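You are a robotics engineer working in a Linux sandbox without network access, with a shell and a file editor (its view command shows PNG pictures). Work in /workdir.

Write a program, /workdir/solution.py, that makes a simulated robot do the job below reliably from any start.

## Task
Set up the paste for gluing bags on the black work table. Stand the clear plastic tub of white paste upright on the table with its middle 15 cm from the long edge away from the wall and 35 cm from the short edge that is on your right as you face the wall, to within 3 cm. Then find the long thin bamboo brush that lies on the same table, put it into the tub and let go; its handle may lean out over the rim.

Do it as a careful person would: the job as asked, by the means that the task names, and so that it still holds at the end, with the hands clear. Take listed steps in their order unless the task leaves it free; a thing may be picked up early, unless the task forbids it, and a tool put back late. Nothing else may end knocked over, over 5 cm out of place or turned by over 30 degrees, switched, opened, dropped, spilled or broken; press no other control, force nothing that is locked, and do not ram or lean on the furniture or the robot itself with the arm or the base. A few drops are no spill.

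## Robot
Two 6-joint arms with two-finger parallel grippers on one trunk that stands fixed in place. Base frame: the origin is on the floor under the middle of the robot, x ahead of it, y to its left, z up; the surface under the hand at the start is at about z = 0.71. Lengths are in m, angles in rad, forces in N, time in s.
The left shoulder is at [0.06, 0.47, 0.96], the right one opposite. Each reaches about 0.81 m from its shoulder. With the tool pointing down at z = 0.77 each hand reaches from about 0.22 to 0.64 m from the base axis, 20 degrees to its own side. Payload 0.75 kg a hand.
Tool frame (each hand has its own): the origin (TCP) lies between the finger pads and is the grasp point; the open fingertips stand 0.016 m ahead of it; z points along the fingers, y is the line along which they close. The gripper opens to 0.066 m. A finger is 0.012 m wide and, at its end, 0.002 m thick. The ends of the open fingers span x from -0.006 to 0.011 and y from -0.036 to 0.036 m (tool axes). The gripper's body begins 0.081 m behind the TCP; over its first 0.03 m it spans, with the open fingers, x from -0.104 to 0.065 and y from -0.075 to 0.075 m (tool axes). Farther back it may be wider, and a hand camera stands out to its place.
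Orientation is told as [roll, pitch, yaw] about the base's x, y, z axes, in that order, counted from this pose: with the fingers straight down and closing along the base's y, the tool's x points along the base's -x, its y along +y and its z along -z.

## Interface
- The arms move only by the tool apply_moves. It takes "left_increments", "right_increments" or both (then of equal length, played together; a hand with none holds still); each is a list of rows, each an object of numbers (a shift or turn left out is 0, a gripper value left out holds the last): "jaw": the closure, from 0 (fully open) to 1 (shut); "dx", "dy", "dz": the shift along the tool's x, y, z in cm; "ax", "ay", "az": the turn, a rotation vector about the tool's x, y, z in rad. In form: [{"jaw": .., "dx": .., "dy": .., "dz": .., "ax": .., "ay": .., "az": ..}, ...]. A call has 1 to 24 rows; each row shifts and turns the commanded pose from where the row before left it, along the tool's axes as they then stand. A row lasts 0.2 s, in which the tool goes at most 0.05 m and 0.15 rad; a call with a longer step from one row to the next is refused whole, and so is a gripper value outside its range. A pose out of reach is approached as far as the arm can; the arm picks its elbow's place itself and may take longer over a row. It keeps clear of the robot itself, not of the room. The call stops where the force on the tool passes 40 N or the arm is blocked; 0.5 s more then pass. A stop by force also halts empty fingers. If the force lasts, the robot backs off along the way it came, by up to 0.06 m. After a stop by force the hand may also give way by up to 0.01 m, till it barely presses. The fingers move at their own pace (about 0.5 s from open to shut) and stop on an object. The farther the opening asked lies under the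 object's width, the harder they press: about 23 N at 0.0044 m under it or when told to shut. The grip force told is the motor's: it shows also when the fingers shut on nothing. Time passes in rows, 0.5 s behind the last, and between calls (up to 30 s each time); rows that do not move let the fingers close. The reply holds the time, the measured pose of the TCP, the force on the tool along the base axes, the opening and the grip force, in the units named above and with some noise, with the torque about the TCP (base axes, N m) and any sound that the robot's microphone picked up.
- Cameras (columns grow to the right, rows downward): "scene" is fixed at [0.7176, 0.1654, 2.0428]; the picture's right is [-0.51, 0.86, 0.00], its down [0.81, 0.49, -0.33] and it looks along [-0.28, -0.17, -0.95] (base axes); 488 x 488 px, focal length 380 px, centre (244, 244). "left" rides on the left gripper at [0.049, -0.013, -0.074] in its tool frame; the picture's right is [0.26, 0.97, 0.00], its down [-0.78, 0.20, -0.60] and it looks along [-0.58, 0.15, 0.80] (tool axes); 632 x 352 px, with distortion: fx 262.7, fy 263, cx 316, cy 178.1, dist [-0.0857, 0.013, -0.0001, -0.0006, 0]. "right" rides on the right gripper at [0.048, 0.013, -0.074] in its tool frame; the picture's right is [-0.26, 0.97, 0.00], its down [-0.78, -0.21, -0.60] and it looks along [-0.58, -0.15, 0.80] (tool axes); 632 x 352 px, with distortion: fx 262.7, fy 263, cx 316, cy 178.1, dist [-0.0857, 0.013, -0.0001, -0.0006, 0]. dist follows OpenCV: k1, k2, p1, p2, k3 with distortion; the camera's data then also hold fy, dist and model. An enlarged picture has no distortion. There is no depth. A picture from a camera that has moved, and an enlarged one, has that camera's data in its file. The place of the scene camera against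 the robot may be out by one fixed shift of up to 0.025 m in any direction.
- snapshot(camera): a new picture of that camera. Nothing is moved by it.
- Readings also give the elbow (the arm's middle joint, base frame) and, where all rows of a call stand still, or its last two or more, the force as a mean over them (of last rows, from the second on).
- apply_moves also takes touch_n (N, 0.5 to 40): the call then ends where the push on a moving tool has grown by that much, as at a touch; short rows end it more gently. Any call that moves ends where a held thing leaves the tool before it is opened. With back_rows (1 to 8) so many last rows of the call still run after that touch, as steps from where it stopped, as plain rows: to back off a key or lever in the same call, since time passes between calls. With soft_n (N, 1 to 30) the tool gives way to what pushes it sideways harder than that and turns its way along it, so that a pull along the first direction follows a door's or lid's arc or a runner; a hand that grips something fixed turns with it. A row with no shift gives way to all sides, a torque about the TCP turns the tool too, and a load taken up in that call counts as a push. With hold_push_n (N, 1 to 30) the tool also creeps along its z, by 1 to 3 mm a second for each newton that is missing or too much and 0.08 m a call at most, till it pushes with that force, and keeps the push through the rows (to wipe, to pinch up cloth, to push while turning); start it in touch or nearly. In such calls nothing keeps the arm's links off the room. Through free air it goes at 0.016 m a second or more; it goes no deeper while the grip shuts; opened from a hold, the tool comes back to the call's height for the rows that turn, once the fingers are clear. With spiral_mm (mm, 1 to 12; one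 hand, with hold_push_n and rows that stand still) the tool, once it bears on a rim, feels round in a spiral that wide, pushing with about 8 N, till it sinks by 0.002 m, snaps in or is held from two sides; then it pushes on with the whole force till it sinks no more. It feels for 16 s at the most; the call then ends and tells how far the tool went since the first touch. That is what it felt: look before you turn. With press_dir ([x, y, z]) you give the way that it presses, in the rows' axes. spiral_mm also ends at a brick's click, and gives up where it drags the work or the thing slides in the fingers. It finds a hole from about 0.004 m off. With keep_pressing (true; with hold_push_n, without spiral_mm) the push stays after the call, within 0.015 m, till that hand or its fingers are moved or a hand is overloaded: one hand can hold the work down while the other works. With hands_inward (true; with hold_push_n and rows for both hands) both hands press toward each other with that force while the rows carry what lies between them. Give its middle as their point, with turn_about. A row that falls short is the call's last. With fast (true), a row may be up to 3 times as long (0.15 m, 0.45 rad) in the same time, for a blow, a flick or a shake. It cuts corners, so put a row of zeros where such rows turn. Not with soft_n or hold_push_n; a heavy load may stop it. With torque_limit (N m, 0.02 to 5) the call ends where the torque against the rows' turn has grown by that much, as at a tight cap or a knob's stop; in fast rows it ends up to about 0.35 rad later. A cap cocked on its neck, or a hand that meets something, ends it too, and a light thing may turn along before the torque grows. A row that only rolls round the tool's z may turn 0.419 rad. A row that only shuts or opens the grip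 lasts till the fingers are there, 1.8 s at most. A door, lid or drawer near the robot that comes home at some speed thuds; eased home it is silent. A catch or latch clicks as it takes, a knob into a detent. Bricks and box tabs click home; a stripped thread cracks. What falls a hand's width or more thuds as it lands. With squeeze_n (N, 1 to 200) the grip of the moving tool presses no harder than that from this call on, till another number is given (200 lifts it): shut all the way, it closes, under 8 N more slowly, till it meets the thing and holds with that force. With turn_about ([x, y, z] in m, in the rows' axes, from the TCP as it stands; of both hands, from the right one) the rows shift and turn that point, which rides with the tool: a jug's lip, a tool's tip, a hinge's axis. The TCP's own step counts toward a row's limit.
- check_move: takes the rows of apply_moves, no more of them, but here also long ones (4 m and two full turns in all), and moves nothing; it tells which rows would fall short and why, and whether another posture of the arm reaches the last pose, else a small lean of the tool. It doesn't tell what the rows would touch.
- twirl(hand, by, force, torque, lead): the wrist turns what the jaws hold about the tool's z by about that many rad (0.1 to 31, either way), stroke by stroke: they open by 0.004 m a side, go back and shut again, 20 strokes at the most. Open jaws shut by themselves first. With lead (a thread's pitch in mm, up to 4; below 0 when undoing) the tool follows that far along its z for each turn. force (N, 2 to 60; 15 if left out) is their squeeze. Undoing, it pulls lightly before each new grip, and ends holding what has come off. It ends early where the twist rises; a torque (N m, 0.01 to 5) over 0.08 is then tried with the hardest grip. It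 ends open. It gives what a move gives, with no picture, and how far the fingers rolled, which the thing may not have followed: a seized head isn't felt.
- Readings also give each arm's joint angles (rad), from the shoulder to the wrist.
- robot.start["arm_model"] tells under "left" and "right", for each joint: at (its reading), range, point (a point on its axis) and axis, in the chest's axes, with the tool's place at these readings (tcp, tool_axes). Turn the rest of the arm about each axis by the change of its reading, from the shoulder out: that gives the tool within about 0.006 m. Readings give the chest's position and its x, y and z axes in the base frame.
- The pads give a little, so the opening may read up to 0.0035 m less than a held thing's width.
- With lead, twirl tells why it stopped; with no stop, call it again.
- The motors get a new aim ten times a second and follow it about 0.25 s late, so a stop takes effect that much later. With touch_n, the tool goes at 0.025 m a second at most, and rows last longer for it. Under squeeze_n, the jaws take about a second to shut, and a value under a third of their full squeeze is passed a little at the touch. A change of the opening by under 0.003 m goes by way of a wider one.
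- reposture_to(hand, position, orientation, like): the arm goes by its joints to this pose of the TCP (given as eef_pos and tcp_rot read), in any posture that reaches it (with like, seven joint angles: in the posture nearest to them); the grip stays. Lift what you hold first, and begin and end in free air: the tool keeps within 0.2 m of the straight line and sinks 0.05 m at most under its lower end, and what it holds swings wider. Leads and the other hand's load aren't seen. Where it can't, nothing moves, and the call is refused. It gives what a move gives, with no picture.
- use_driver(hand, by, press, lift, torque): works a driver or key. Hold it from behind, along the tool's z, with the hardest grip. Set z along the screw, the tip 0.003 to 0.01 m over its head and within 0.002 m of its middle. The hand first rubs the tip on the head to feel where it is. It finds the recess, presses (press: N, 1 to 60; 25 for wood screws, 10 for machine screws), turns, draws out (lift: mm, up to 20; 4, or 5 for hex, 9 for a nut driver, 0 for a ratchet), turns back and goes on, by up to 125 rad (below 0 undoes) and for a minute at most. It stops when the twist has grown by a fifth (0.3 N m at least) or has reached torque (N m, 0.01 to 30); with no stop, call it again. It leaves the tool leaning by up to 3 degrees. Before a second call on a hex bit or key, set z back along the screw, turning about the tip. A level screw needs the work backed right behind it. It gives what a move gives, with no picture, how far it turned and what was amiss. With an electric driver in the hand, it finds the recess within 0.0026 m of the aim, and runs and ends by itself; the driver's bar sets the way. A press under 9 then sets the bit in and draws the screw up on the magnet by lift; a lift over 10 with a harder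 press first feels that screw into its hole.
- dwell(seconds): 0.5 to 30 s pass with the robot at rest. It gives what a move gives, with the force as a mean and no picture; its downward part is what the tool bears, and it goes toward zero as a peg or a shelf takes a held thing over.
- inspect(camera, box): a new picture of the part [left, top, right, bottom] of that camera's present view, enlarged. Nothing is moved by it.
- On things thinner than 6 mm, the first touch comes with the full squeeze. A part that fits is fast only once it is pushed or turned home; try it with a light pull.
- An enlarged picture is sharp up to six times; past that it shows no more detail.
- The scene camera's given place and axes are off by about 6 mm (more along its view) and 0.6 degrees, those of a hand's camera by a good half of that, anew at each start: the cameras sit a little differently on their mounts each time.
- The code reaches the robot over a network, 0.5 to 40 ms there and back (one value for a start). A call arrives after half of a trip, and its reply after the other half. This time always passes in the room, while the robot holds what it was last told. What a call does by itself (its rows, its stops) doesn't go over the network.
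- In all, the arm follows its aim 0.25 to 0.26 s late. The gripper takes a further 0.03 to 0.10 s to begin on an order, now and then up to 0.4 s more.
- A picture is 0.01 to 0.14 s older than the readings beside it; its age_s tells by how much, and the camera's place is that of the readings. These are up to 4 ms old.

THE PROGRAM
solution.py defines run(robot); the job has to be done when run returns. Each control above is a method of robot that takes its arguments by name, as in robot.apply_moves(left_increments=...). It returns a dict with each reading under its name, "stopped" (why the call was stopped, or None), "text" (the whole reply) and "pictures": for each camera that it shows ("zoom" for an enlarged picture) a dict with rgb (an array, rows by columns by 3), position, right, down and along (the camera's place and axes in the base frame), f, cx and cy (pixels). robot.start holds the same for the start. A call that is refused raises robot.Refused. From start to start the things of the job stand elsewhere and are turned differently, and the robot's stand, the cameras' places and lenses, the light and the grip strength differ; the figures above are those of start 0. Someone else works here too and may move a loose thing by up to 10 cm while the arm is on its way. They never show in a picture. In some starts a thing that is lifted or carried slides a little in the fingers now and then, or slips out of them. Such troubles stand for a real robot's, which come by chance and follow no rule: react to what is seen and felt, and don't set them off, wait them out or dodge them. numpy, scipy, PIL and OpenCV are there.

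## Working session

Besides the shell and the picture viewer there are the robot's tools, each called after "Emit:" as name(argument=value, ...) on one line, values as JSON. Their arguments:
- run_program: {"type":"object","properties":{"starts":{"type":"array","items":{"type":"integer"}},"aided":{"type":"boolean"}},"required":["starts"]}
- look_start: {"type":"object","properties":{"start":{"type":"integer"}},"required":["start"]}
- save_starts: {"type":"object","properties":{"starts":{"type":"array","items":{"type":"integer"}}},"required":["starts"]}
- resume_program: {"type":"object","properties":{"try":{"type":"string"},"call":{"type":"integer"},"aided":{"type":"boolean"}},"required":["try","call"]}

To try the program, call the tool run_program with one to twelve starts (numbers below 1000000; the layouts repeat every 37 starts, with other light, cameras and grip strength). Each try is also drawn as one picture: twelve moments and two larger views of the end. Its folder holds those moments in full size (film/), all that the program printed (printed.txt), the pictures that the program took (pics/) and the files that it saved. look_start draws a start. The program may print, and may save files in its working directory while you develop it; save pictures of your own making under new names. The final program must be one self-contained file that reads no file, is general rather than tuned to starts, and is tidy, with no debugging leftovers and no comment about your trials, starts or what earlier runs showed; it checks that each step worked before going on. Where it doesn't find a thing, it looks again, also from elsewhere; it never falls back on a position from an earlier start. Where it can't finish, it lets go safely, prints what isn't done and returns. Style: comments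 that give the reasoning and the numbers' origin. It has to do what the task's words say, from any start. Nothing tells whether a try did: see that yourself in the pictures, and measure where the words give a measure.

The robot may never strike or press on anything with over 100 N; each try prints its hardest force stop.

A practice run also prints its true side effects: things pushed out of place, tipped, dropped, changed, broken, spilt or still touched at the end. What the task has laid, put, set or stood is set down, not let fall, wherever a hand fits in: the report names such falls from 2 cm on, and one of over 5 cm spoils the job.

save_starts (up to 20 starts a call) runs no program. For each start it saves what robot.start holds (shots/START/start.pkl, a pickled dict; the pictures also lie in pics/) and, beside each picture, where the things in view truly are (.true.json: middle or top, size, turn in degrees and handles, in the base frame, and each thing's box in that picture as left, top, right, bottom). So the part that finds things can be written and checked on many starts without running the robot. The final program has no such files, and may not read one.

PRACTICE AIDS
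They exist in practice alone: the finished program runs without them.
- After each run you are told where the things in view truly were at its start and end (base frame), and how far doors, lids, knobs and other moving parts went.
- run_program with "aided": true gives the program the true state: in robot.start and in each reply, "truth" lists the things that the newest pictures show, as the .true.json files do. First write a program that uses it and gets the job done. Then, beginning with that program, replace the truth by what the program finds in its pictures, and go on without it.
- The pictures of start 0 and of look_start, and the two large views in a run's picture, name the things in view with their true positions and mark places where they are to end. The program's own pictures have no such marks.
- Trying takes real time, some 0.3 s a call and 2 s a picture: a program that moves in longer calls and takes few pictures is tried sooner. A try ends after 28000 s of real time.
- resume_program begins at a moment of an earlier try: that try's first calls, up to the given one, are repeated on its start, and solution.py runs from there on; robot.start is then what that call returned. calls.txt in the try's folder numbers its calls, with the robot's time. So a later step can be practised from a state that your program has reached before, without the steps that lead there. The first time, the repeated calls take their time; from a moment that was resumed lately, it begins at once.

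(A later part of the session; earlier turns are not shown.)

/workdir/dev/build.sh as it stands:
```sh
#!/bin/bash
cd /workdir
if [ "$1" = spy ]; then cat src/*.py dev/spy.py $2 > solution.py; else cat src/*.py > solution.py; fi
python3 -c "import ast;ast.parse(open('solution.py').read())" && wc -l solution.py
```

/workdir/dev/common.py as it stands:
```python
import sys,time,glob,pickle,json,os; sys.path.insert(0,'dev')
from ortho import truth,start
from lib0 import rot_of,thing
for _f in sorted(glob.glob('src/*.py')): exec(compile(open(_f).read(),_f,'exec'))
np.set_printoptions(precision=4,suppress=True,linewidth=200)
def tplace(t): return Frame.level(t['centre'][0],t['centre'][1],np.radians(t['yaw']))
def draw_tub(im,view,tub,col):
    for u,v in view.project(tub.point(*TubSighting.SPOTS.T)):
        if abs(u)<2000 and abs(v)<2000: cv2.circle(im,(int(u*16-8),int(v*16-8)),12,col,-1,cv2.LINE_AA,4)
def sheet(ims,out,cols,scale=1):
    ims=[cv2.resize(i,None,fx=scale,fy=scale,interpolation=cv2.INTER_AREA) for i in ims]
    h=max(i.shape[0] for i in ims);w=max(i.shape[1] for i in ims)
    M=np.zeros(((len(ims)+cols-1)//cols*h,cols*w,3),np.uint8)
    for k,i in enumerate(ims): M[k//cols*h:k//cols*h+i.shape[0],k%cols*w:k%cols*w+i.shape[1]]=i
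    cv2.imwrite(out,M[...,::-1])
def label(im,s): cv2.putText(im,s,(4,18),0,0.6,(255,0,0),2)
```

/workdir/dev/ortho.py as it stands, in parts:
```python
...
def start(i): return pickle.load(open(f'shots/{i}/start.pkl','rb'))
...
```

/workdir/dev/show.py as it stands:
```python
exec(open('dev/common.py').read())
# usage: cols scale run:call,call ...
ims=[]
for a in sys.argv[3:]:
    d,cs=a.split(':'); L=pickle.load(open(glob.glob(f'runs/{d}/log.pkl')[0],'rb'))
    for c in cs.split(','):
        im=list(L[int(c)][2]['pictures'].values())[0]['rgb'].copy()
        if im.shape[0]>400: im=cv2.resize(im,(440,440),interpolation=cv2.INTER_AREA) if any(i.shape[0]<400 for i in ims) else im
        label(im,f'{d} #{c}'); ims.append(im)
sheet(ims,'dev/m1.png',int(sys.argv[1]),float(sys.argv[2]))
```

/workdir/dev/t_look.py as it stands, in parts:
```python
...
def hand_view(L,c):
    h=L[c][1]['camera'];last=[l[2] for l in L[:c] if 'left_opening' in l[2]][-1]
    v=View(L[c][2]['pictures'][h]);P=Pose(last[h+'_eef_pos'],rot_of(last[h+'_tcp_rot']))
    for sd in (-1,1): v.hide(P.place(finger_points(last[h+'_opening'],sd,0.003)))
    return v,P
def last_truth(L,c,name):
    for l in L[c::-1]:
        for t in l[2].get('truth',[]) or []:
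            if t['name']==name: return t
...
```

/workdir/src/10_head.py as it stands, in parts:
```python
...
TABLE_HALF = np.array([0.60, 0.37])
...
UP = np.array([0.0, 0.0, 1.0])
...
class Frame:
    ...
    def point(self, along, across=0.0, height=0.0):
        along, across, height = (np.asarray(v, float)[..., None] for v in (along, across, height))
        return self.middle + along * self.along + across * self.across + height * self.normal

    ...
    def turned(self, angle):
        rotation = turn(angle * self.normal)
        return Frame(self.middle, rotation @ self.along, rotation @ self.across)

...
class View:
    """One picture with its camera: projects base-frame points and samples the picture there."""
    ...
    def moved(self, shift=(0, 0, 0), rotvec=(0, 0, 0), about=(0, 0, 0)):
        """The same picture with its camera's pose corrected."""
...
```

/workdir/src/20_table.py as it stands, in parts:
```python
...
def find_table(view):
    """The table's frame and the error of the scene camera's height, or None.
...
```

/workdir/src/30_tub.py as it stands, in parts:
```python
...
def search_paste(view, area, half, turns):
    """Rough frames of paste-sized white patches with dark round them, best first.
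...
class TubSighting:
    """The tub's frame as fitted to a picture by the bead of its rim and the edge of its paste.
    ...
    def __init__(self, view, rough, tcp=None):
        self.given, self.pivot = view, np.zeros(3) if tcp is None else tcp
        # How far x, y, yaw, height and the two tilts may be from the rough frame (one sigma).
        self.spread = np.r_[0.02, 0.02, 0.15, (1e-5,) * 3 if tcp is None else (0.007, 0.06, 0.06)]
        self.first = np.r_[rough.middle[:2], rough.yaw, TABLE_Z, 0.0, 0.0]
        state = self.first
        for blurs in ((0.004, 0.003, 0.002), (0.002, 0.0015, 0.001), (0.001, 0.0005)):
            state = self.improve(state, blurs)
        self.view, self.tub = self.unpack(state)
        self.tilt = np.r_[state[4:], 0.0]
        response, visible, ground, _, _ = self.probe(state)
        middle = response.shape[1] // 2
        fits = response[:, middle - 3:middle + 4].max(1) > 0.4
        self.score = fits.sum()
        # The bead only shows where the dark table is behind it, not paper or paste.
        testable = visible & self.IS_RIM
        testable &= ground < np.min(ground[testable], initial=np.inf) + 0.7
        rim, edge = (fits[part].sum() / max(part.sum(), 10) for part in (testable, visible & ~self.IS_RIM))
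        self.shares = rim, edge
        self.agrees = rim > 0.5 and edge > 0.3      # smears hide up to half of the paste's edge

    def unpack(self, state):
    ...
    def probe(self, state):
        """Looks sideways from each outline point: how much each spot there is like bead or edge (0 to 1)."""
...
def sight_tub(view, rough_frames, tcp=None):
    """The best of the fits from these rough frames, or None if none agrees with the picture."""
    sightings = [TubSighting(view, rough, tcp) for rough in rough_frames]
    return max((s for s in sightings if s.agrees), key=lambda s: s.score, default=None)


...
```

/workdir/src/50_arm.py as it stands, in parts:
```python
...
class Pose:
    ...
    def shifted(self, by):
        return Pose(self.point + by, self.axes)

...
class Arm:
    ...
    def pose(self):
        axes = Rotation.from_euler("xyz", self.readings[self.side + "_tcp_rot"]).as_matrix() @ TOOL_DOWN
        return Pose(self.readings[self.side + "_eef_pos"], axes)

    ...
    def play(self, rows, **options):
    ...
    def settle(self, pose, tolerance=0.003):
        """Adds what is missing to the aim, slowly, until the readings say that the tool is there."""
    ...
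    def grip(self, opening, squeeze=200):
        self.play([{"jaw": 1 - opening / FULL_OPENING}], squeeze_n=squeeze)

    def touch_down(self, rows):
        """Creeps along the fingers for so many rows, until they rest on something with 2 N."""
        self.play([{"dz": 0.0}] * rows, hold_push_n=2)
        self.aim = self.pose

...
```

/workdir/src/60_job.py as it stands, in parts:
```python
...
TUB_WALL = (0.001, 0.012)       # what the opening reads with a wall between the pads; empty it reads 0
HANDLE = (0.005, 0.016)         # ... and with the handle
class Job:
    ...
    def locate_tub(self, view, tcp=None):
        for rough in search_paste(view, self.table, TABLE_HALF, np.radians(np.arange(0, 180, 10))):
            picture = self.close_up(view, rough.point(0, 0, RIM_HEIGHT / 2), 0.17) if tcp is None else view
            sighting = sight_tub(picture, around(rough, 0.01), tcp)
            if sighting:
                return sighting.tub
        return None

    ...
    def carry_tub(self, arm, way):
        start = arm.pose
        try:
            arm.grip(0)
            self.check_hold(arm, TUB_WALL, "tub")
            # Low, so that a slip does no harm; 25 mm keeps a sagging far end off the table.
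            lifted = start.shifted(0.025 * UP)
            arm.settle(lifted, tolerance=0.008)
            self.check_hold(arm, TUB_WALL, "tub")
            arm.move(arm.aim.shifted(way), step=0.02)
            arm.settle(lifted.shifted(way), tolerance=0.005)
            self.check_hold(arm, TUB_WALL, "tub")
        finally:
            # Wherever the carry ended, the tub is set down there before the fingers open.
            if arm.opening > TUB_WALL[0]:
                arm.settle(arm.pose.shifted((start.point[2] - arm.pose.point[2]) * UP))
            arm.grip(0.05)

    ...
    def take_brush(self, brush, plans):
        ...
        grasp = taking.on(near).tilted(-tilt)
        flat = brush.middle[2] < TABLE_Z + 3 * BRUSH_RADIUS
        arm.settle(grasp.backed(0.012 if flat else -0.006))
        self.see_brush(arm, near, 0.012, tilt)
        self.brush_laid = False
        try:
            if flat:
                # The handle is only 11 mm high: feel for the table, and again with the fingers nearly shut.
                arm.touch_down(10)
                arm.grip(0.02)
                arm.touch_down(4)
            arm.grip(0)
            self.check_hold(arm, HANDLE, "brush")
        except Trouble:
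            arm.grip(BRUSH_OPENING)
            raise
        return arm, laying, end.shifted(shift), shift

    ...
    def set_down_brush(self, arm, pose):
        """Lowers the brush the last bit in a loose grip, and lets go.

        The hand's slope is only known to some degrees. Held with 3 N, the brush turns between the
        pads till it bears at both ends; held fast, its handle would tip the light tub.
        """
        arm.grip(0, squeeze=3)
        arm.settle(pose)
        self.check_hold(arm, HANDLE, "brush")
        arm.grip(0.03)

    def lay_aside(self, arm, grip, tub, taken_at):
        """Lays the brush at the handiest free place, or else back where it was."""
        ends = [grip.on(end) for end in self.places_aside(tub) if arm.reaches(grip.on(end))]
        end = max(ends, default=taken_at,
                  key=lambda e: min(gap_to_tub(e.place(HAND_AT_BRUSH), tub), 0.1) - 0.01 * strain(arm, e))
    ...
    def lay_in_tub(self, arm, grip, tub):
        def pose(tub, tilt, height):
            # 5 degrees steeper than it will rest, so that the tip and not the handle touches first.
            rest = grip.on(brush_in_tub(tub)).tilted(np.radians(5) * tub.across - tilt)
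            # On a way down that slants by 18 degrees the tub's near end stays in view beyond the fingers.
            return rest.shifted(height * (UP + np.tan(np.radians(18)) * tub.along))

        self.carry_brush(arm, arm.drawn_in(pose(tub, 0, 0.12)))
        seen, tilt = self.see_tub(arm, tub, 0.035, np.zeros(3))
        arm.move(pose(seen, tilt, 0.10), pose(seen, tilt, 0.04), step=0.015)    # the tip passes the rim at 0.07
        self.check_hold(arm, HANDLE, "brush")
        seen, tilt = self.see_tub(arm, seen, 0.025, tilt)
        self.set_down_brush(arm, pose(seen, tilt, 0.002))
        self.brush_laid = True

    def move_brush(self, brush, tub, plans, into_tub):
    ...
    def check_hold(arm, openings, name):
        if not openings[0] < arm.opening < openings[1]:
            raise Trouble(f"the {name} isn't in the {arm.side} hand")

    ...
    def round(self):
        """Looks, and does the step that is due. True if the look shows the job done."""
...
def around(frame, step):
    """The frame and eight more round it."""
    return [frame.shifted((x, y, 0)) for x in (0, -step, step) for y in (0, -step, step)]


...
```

```bash
cd /workdir && cat > dev/q.py <<'E'
exec(open('dev/common.py').read())
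import collections
res=pickle.load(open('dev/agree.pkl','rb'))
for th in (1.0,1.1,1.2):
    f=lambda r,e:r>.5 and r+e>th
    st=collections.defaultdict(lambda:[0,0,0,0])
    for d,c,kind,m,S in res:
        A=[s for s in S if f(s[1],s[2])]
        ok=bool(A) and max(A)[3]<0.03
        if m==0:
            st[kind][0]+=not ok; st[kind][1]+=1
            if not ok: print('   FR',d,c,np.round(max(S),3))
        else: st[kind][2]+=ok and max(A)[4]>0.03; st[kind][3]+=1
    print(th,{k:f'FR {v[0]}/{v[1]} FA {v[2]}/{v[3]}' for k,v in sorted(st.items())})
# scene zooms
sh=[]
for d in sorted(glob.glob('runs/009_start*')):
    L=pickle.load(open(d+'/log.pkl','rb'))
    sc=[c for c,l in enumerate(L) if l[0]=='snapshot' and l[1]['camera']=='scene']
    tb,dz=find_table(View(L[sc[0]][2]['pictures']['scene']))
    for c in sc[1:]:
        v=View(L[c][2]['pictures']['scene']).moved(dz*UP);z=View(L[c+1][2]['pictures']['zoom']).moved(dz*UP)
        R=search_paste(v,tb,TABLE_HALF,np.radians(np.arange(0,180,10)))
        b=max((TubSighting(z,r) for r in around(R[0],0.01)),key=lambda s:s.score)
        sh.append(b.shares)
sh=np.array(sh);print(len(sh),np.percentile(sh,[0,5,25,50],axis=0).T.round(2),np.sort(sh.sum(1))[:4])
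E
python3 dev/q.py
```

```text
   FR runs/008_start5 28 [42.     0.619  0.528  0.031  0.031]
   FR runs/009_start10 47 [39.     0.     0.684  0.005  0.005]
1.0 {'grasp_far': 'FR 0/29 FA 1/58', 'grasp_mid': 'FR 0/28 FA 2/56', 'grasp_near': 'FR 1/26 FA 0/52', 'ins_far': 'FR 0/32 FA 0/64', 'ins_mid': 'FR 1/22 FA 3/44'}
   FR runs/008_start5 28 [42.     0.619  0.528  0.031  0.031]
   FR runs/009_start10 47 [39.     0.     0.684  0.005  0.005]
1.1 {'grasp_far': 'FR 0/29 FA 1/58', 'grasp_mid': 'FR 0/28 FA 2/56', 'grasp_near': 'FR 1/26 FA 0/52', 'ins_far': 'FR 0/32 FA 0/64', 'ins_mid': 'FR 1/22 FA 3/44'}
   FR runs/009_start10 47 [39.     0.     0.684  0.005  0.005]
1.2 {'grasp_far': 'FR 0/29 FA 0/58', 'grasp_mid': 'FR 0/28 FA 0/56', 'grasp_near': 'FR 0/26 FA 0/52', 'ins_far': 'FR 0/32 FA 0/64', 'ins_mid': 'FR 1/22 FA 3/44'}
40 [[0.56 0.94 0.99 1.  ]
 [0.28 0.73 0.8  0.85]] [0.8467 1.7086 1.7333 1.7333]
```

```bash
cd /workdir && cat > dev/q.py <<'E'
__name__='x'
exec(open('dev/t_look.py').read())
L=pickle.load(open('runs/009_start10/log.pkl','rb'))
v,P=hand_view(L,47);t=tplace(last_truth(L,47,'clear paste tub'))
s=max((TubSighting(v,r,P.point) for r in around(t,0.02)),key=lambda s:s.score)
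st=np.r_[s.tub.middle[:2],s.tub.yaw,s.tub.middle[2],s.tilt[:2]]
resp,vis,ground,_,_=s.probe(st);print(np.sort(ground[vis&s.IS_RIM]).round(2))
ims=[]
for d in sorted(glob.glob('runs/009_start*')):
    L=pickle.load(open(d+'/log.pkl','rb'))
    sc=[c for c,l in enumerate(L) if l[0]=='snapshot' and l[1]['camera']=='scene']
    tb,dz=find_table(View(L[sc[0]][2]['pictures']['scene']))
    for c in sc[1:]:
        v=View(L[c][2]['pictures']['scene']).moved(dz*UP);z=View(L[c+1][2]['pictures']['zoom']).moved(dz*UP)
        R=search_paste(v,tb,TABLE_HALF,np.radians(np.arange(0,180,10)))
        b=max((TubSighting(z,r) for r in around(R[0],0.01)),key=lambda s:s.score)
        if sum(b.shares)<1.5:
            print(d,c,b.shares,[r.middle for r in R],[l[0] for l in L[c:c+5]]);im=z.rgb.astype(np.uint8).copy();draw_tub(im,b.view,b.tub,(0,255,0));ims.append(im)
sheet(ims,'dev/m1.png',2)
E
python3 dev/q.py
```

```text
[3.7  3.81 3.89 3.95 3.97 4.22 4.25 4.28 4.55 4.57 4.58 4.58 4.59 4.59 4.6  4.6  4.61 4.61 4.62 4.62 4.63 4.63 4.64 4.65 4.65 4.65 4.65 4.66 4.66 4.68 4.68 4.69 4.7 ]
runs/009_start20 57 (np.float64(0.5633802816901409), np.float64(0.2833333333333333)) [array([ 0.3503, -0.1675,  0.71  ]), array([ 0.5943, -0.1166,  0.71  ]), array([ 0.6981, -0.2701,  0.71  ])] ['snapshot', 'inspect', 'inspect', 'inspect', 'apply_moves']
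```

View /workdir/dev/m1.png

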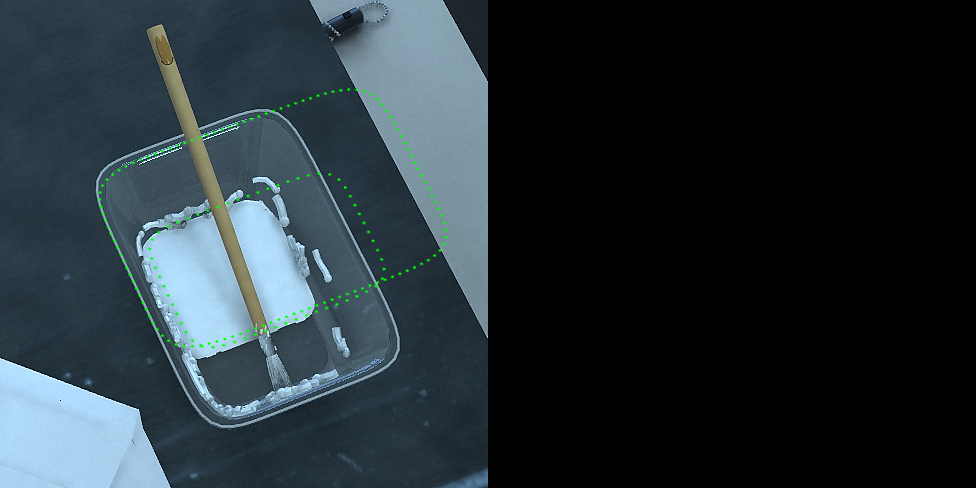

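```bash
cd /workdir && cut -c1-190 runs/009_start20/trace.txt | sed -n '14,90p' | grep -v see_brush; python3 - <<'E'
import pickle
L=pickle.load(open('/workdir/runs/009_start20/log.pkl','rb'))
print([t for t in L[57][2]['truth'] if 'tub' in t['name']])
E
python3 dev/show.py 4 0.9 009_start20:5,32,58,59 009_start20:9,48,50,62
```

```text
    see_tub [ 5. -6. -3.] yaw 0.2 tilt [-0.2 -0.5] at [0.3604 0.0375 0.709 ]
#12 apply t=17.4 r [0.3638, -0.0602, 0.771] o=0.066 F=[-6.6, -7.8, 5.8]
#13 apply t=18.1 r [0.3595, -0.0558, 0.7663] o=0.066 F=[-5.3, -6.5, 5.9]
#14 snaps right
    see_tub [2. 7. 9.] yaw 0.5 tilt [2.9 1.4] at [0.3674 0.0354 0.7178]
#15 apply t=19.9 r [0.3594, -0.0535, 0.7669] o=0.0042 F=[-6.9, -9.9, 5.9] | T [0.361, 0.041, 0.746] y-90 t0 z0.71
#16 apply t=20.8 r [0.3575, -0.0581, 0.7733] o=0.0039 F=[6.7, 7.5, -7.2] | T [0.361, 0.035, 0.749] y-91 t3 z0.708
#17 apply t=21.8 r [0.3574, -0.0579, 0.7832] o=0.0039 F=[9.3, 9.2, -10.9] | T [0.36, 0.035, 0.757] y-90 t3 z0.716
#18 apply t=22.5 r [0.3586, -0.0561, 0.7906] o=0.0039 F=[7.9, 9.4, -10.1] | T [0.361, 0.037, 0.766] y-90 t3 z0.726
#19 apply t=25.0 r [0.3898, -0.2433, 0.8008] o=0.0072 F=[12.3, 5.9, -8.8] | T [0.387, -0.143, 0.752] y-87 t6 z0.706
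#20 apply t=25.7 r [0.3893, -0.2451, 0.8002] o=0.0072 F=[8.9, 3.2, -2.5] | T [0.387, -0.145, 0.751] y-88 t5 z0.706
#21 apply t=26.4 r [0.3917, -0.2461, 0.7993] o=0.0072 F=[2.8, 1.3, 6.8] | T [0.39, -0.146, 0.751] y-88 t5 z0.706
#22 apply t=27.2 r [0.3901, -0.2485, 0.7922] o=0.0075 F=[0.8, 0.3, 6.5] | T [0.389, -0.147, 0.749] y-88 t3 z0.708
#23 apply t=28.1 r [0.3944, -0.2466, 0.7821] o=0.0081 F=[-16.6, -9.7, 30.7] | T [0.394, -0.142, 0.749] y-88 t3 z0.708
#24 apply t=29.0 r [0.3962, -0.2487, 0.7698] o=0.0124 F=[-9.6, -9.4, 24.7] | T [0.396, -0.142, 0.763] y-89 t17 z0.699
#25 apply t=29.9 r [0.3945, -0.2499, 0.7658] o=0.0138 F=[-4.6, -7.1, 21.5] | T [0.397, -0.144, 0.766] y-90 t21 z0.697
#26 apply t=30.7 r [0.3939, -0.2491, 0.7654] o=0.0138 F=[5.9, -2.6, 19.9] | T [0.395, -0.143, 0.766] y-89 t21 z0.696
#27 apply t=31.6 r [0.3796, -0.2492, 0.7512] o=0.0499 F=[0.4, -0.1, 4.8] | T [0.396, -0.137, 0.76] y-91 t14 z0.701
#28 apply t=33.7 r [0.3782, -0.2742, 0.8695] o=0.0498 F=[-1.0, -0.1, -9.2] | T [0.391, -0.143, 0.745] y-90 t0 z0.71
#29 apply t=36.0 r [0.1192, -0.2213, 1.0147] o=0.0658 F=[0.2, -4.0, -9.3]
#30 snaps scene
#31 inspe
#32 inspe
    survey tub [ 0.3964 -0.1406  0.71  ] -90 off [-9.  0.] brush (array([ 0.3955, -0.4136,  0.7157]), -32, 0)
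#33 check every row is in reach
#34 apply t=40.9 r [0.3004, -0.3544, 0.8375] o=0.0658 F=[-9.4, -5.0, 1.9]
#35 snaps right
#36 apply t=43.3 r [0.4103, -0.424, 0.7767] o=0.0338 F=[4.5, 1.9, 6.3]
#37 snaps right
#38 apply t=44.5 r [0.4063, -0.4243, 0.7431] o=0.0338 F=[4.6, 0.2, 5.3]
#39 apply t=45.2 r [0.4027, -0.4246, 0.7366] o=0.0338 F=[-5.4, 1.6, 5.3]
#40 apply t=46.0 r [0.4039, -0.4247, 0.736] o=0.0338 F=[-2.8, -0.4, 4.0]
#41 snaps right
#42 apply t=48.6 r [0.4036, -0.4247, 0.7284] o=0.0338 F=[-6.1, -0.9, 6.5] push
#43 apply t=49.5 r [0.4046, -0.4255, 0.7285] o=0.0198 F=[-2.6, -0.6, 5.6]
#44 apply t=50.8 r [0.4043, -0.4256, 0.7263] o=0.0197 F=[-5.6, -1.5, 7.9] push
#45 apply t=51.7 r [0.4047, -0.4252, 0.7262] o=0.0084 F=[-3.8, -1.0, 8.2] | B [0.39, -0.415, 0.715] y-32 t0 z0.71
#46 apply t=54.1 r [0.3995, -0.4255, 0.8759] o=0.0084 F=[-0.6, -0.5, -10.3] | B [0.385, -0.417, 0.86] y-32 t13 z0.827
#47 apply t=58.4 r [0.3914, -0.1563, 0.8875] o=0.0084 F=[-13.6, -17.5, -1.0] | B [0.393, -0.176, 0.881] y90 t15 z0.843
#48 snaps right
    see_tub [ 6. 10. -8.] yaw 0.9 tilt [2.2 0.8] at [ 0.3822 -0.1385  0.7023]
#49 apply t=60.8 r [0.3824, -0.17, 0.8047] o=0.0084 F=[3.4, 3.7, 4.1] | B [0.385, -0.192, 0.799] y91 t16 z0.759
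#50 snaps right
    see_tub [-5. -3.  1.] yaw -1.8 tilt [-0.   1.9] at [ 0.3852 -0.1433  0.7035]
#51 apply t=62.6 r [0.3821, -0.1717, 0.802] o=0.0093 F=[3.0, 4.4, 3.1] | B [0.384, -0.193, 0.796] y91 t16 z0.756
#52 apply t=63.7 r [0.3861, -0.1863, 0.7743] o=0.0095 F=[2.4, 7.2, 7.2] | T [0.39, -0.144, 0.745] y-90 t0 z0.71 | B [0.388, -0.207, 0.77] y89 t25 z0.711
#53 apply t=64.4 r [0.3852, -0.1887, 0.7677] o=0.0095 F=[4.8, 7.2, 6.1] | T [0.39, -0.144, 0.745] y-90 t0 z0.709 | B [0.386, -0.208, 0.77] y89 t25 z0.711
#54 apply t=66.2 r [0.3851, -0.1889, 0.7678] o=0.0302 F=[-4.6, -6.2, 0.0] | T [0.39, -0.144, 0.745] y-90 t0 z0.71 | B [0.387, -0.194, 0.766] y89 t23 z0.711
#55 apply t=68.1 r [0.3799, -0.1675, 0.8589] o=0.0302 F=[-0.8, -3.1, -8.4]
#56 apply t=71.6 r [0.1221, -0.2193, 1.013] o=0.066 F=[3.9, 13.2, 3.4]
#57 snaps scene
#58 inspe
#59 inspe
#60 inspe
#61 apply t=76.7 l [0.1777, 0.1642, 1.0128] o=0.066 F=[-5.0, 11.2, -5.0]
#62 snaps left
#63 apply t=80.6 l [0.1204, 0.2174, 1.0181] o=0.066 F=[1.6, -12.2, 2.0]
#64 inspe
    survey tub [ 0.3876 -0.1408  0.709 ] -89 off [-13.  -4.] brush (array([ 0.3882, -0.1975,  0.7661]), 89, -22)
Done: the tub stands 14 mm from its place, with the brush in it.
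[{'name': 'clear paste tub', 'centre': [0.39, -0.144, 0.745], 'size': [0.203, 0.138, 0.071], 'yaw': -90.0, 'tilt': 0, 'foot_top_z': [0.71, 0.781]}]
```

View /workdir/dev/m1.png

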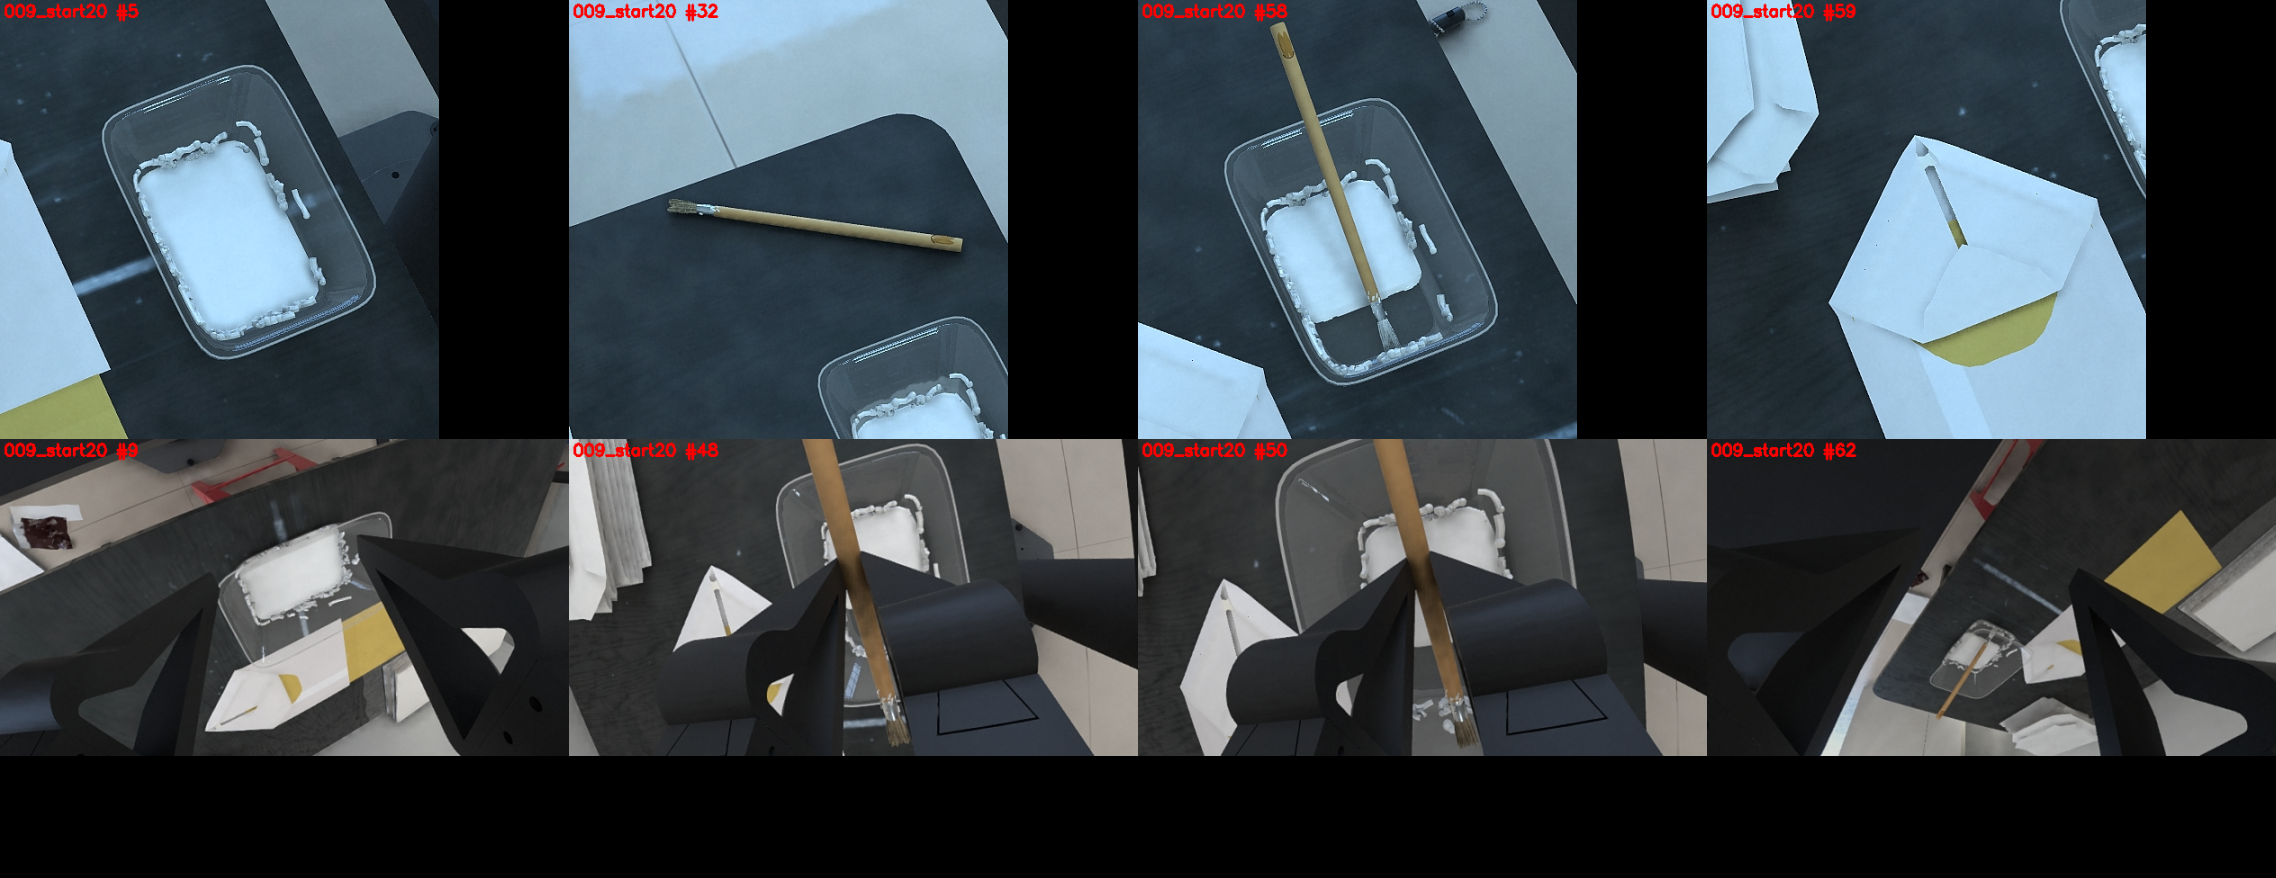

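```bash
cd /workdir && cat > dev/ed.py <<'E'
def sub(path, old, new):
    s=open(path).read(); assert s.count(old)==1,(path,old,s.count(old)); open(path,'w').write(s.replace(old,new))
J='src/60_job.py';A='src/50_arm.py';T='src/30_tub.py';B='src/40_brush.py';P='src/55_plan.py'
E
python3 - <<'E'
exec(open('dev/ed.py').read())
sub(T,"""        # The bead only shows where the dark table is behind it, not paper or paste.
        testable = visible & self.IS_RIM
        testable &= ground < np.min(ground[testable], initial=np.inf) + 0.7
        rim, edge = (fits[part].sum() / max(part.sum(), 10) for part in (testable, visible & ~self.IS_RIM))
        self.shares = rim, edge
        self.agrees = rim > 0.5 and edge > 0.3      # smears hide up to half of the paste's edge
""","""        # The bead only shows against what is clearly darker than the paste: not against paper or floor.
        edges = visible & ~self.IS_RIM
        rims = visible & self.IS_RIM & (ground < (np.median(ground[edges]) if edges.any() else 0) - 0.5)
        rim, edge = (fits[part].sum() / max(part.sum(), 10) for part in (rims, edges))
        self.shares = rim, edge
        self.agrees = rim > 0.5 and rim + edge > 1.15       # smears hide up to two thirds of the paste's edge
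""")
sub(J,"""            sighting = sight_tub(picture, around(rough, 0.01), tcp)
""","""            # Paste that has run to one end is a square patch, 2 cm off the middle.
            sighting = (sight_tub(picture, around(rough, 0.01), tcp)
                        or sight_tub(picture, around(rough, 0.025) + around(rough.turned(np.pi / 2), 0.025), tcp))
""")
sub(A,'''    def touch_down(self, rows):
        """Creeps along the fingers for so many rows, until they rest on something with 2 N."""
        self.play([{"dz": 0.0}] * rows, hold_push_n=2)
''','''    def touch_down(self, rows, way):
        """Creeps this way, 3 mm a row, until the hand or its load bears on something with 2 N."""
        self.play([{"dz": 0.0}] * rows, hold_push_n=2, press_dir=(way @ self.pose.axes).tolist())
''')
sub(J,"""                arm.touch_down(10)
                arm.grip(0.02)
                arm.touch_down(4)
""","""                arm.touch_down(10, grasp.axes[:, 2])
                arm.grip(0.02)
                arm.touch_down(4, grasp.axes[:, 2])
""")
sub(J,"""            # Wherever the carry ended, the tub is set down there before the fingers open.
            if arm.opening > TUB_WALL[0]:
                arm.settle(arm.pose.shifted((start.point[2] - arm.pose.point[2]) * UP))
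""","""            # Wherever the carry ended, the tub is set down there before the fingers open: by feel,
            # since it may have slid in them, and a push on its overhanging wall would tip it.
            if arm.opening > TUB_WALL[0] and arm.pose.point[2] > start.point[2] + 0.005:
                arm.touch_down(14, -UP)
""")
sub(J,"""        arm.grip(0, squeeze=3)
        arm.settle(pose)
        self.check_hold(arm, HANDLE, "brush")
        arm.grip(0.03)
""","""        arm.grip(0, squeeze=3)
        try:
            arm.settle(pose)
        except Trouble:
            # Once it bears, it may slide up between the fingers, and the robot stops as if it were lost.
            if arm.pose.point[2] > pose.point[2] + 0.012:
                raise
        arm.grip(0.03)
""")
sub(J,"""        self.set_down_brush(arm, pose(seen, tilt, 0.002))
        self.brush_laid = True
""","""        self.brush_laid = True      # from this height on, even a slip only lets it sink to its rest
        self.set_down_brush(arm, pose(seen, tilt, 0.003))
""")
E
python3 dev/t_agree.py && cat > dev/q.py <<'E'
exec(open('dev/common.py').read())
import collections
res=pickle.load(open('dev/agree.pkl','rb'))
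for kind in sorted({r[2] for r in res}):
    T=np.array([max(r[4])[1:3] for r in res if r[2]==kind and r[3]==0])
    print(kind,len(T),'rim pct',np.percentile(T[:,0],[0,5,25,50]).round(2),'sum',np.percentile(T.sum(1),[0,5,25,50]).round(2))
for th in (1.1,1.15,1.2):
    f=lambda r,e:r>.5 and r+e>th
    st=collections.defaultdict(lambda:[0,0,0,0])
    for d,c,kind,m,S in res:
        A=[s for s in S if f(s[1],s[2])]
        ok=bool(A) and max(A)[3]<0.03
        if m==0:
            st[kind][0]+=not ok; st[kind][1]+=1
            if not ok: print('   FR',d,c,np.round(max(S),3))
        else: st[kind][2]+=ok and max(A)[4]>0.03; st[kind][3]+=1
    print(th,{k:f'FR {v[0]}/{v[1]} FA {v[2]}/{v[3]}' for k,v in sorted(st.items())})
sh=[]
for d in sorted(glob.glob('runs/009_start*')):
    L=pickle.load(open(d+'/log.pkl','rb'))
    sc=[c for c,l in enumerate(L) if l[0]=='snapshot' and l[1]['camera']=='scene']
    tb,dz=find_table(View(L[sc[0]][2]['pictures']['scene']))
    for c in sc[1:]:
        v=View(L[c][2]['pictures']['scene']).moved(dz*UP);z=View(L[c+1][2]['pictures']['zoom']).moved(dz*UP)
        R=search_paste(v,tb,TABLE_HALF,np.radians(np.arange(0,180,10)))
        b=sight_tub(z,around(R[0],0.01))
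        if not b: b=sight_tub(z, around(R[0], 0.025) + around(R[0].turned(np.pi / 2), 0.025));print(d,c,b and (b.shares,b.tub.middle,b.tub.yaw))
        sh.append(b.shares)
sh=np.array(sh);print(len(sh),np.percentile(sh,[0,5,25,50],axis=0).T.round(2),np.sort(sh.sum(1))[:4])
E
python3 dev/q.py
```

```text
grasp_far 29 rim pct [1. 1. 1. 1.] sum [1.68 1.75 1.8  1.83]
grasp_mid 28 rim pct [1. 1. 1. 1.] sum [1.75 1.76 1.84 1.87]
grasp_near 26 rim pct [0.5 1.  1.  1. ] sum [1.46 1.53 1.88 1.92]
ins_far 32 rim pct [1. 1. 1. 1.] sum [1.29 1.4  1.5  1.68]
ins_mid 22 rim pct [0.76 0.89 1.   1.  ] sum [1.44 1.47 1.64 1.68]
   FR runs/008_start5 28 [42.     1.     0.528  0.031  0.031]
1.1 {'grasp_far': 'FR 0/29 FA 1/58', 'grasp_mid': 'FR 0/28 FA 0/56', 'grasp_near': 'FR 1/26 FA 0/52', 'ins_far': 'FR 0/32 FA 0/64', 'ins_mid': 'FR 0/22 FA 3/44'}
   FR runs/008_start5 28 [42.     1.     0.528  0.031  0.031]
1.15 {'grasp_far': 'FR 0/29 FA 0/58', 'grasp_mid': 'FR 0/28 FA 0/56', 'grasp_near': 'FR 1/26 FA 0/52', 'ins_far': 'FR 0/32 FA 0/64', 'ins_mid': 'FR 0/22 FA 3/44'}
   FR runs/008_start5 28 [42.     1.     0.528  0.031  0.031]
1.2 {'grasp_far': 'FR 0/29 FA 0/58', 'grasp_mid': 'FR 0/28 FA 0/56', 'grasp_near': 'FR 1/26 FA 0/52', 'ins_far': 'FR 0/32 FA 0/64', 'ins_mid': 'FR 0/22 FA 3/44'}
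runs/009_start20 57 ((np.float64(1.0), np.float64(0.8333333333333334)), array([ 0.3663, -0.1378,  0.71  ]), np.float64(1.5711865037900097))
40 [[0.99 0.99 1.   1.  ]
 [0.73 0.78 0.81 0.85]] [1.7333 1.7333 1.7732 1.7833]
```

```bash
cd /workdir && cat > dev/q.py <<'E'
import pickle,numpy as np,collections
res=pickle.load(open('dev/agree.pkl','rb'))
for a,b in ((.6,.2),(.7,.2),(.7,.25),(.75,.2),(.8,.2)):
    f=lambda r,e:r>a and e>b
    st=collections.defaultdict(lambda:[0,0,0,0])
    for d,c,kind,m,S in res:
        A=[s for s in S if f(s[1],s[2])]
        ok=bool(A) and max(A)[3]<0.035
        if m==0: st[kind][0]+=not ok; st[kind][1]+=1
        else:
            fa=ok and max(A)[4]>0.03
            st[kind][2]+=fa; st[kind][3]+=1
            if fa and a==.7 and b==.2: print('  FA',d,c,kind,np.round(max(A),3))
    print(a,b,{k:f'FR {v[0]}/{v[1]} FA {v[2]}/{v[3]}' for k,v in sorted(st.items())})
E
python3 dev/q.py
```

```text
0.6 0.2 {'grasp_far': 'FR 0/29 FA 3/58', 'grasp_mid': 'FR 0/28 FA 2/56', 'grasp_near': 'FR 0/26 FA 0/52', 'ins_far': 'FR 0/32 FA 2/64', 'ins_mid': 'FR 0/22 FA 5/44'}
  FA runs/008_start0 11 grasp_mid [33.     0.889  0.222  0.033  0.045]
  FA runs/008_start10 22 grasp_far [4.10e+01 8.52e-01 2.61e-01 2.70e-02 5.70e-02]
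  FA runs/009_start10 70 ins_mid [3.40e+01 8.75e-01 6.50e-01 3.00e-02 9.10e-02]
  FA runs/009_start15 45 ins_mid [2.70e+01 1.00e+00 6.09e-01 2.20e-02 4.20e-02]
  FA runs/009_start16 47 ins_mid [2.70e+01 1.00e+00 6.96e-01 2.00e-02 4.40e-02]
  FA runs/009_start19 57 ins_mid [2.4e+01 9.0e-01 5.6e-01 3.0e-03 6.0e-02]
0.7 0.2 {'grasp_far': 'FR 0/29 FA 1/58', 'grasp_mid': 'FR 0/28 FA 1/56', 'grasp_near': 'FR 0/26 FA 0/52', 'ins_far': 'FR 0/32 FA 0/64', 'ins_mid': 'FR 0/22 FA 4/44'}
0.7 0.25 {'grasp_far': 'FR 0/29 FA 1/58', 'grasp_mid': 'FR 0/28 FA 0/56', 'grasp_near': 'FR 0/26 FA 0/52', 'ins_far': 'FR 0/32 FA 0/64', 'ins_mid': 'FR 0/22 FA 4/44'}
0.75 0.2 {'grasp_far': 'FR 0/29 FA 1/58', 'grasp_mid': 'FR 0/28 FA 1/56', 'grasp_near': 'FR 0/26 FA 0/52', 'ins_far': 'FR 0/32 FA 0/64', 'ins_mid': 'FR 0/22 FA 4/44'}
0.8 0.2 {'grasp_far': 'FR 0/29 FA 1/58', 'grasp_mid': 'FR 0/28 FA 1/56', 'grasp_near': 'FR 0/26 FA 0/52', 'ins_far': 'FR 0/32 FA 0/64', 'ins_mid': 'FR 1/22 FA 4/44'}
```

```bash
cd /workdir && sed -i 's/self.agrees = rim > 0.5 and rim + edge > 1.15 /self.agrees = rim > 0.7 and rim + edge > 1.15 /' src/30_tub.py && dev/build.sh spy
```

```text
1321 solution.py
```

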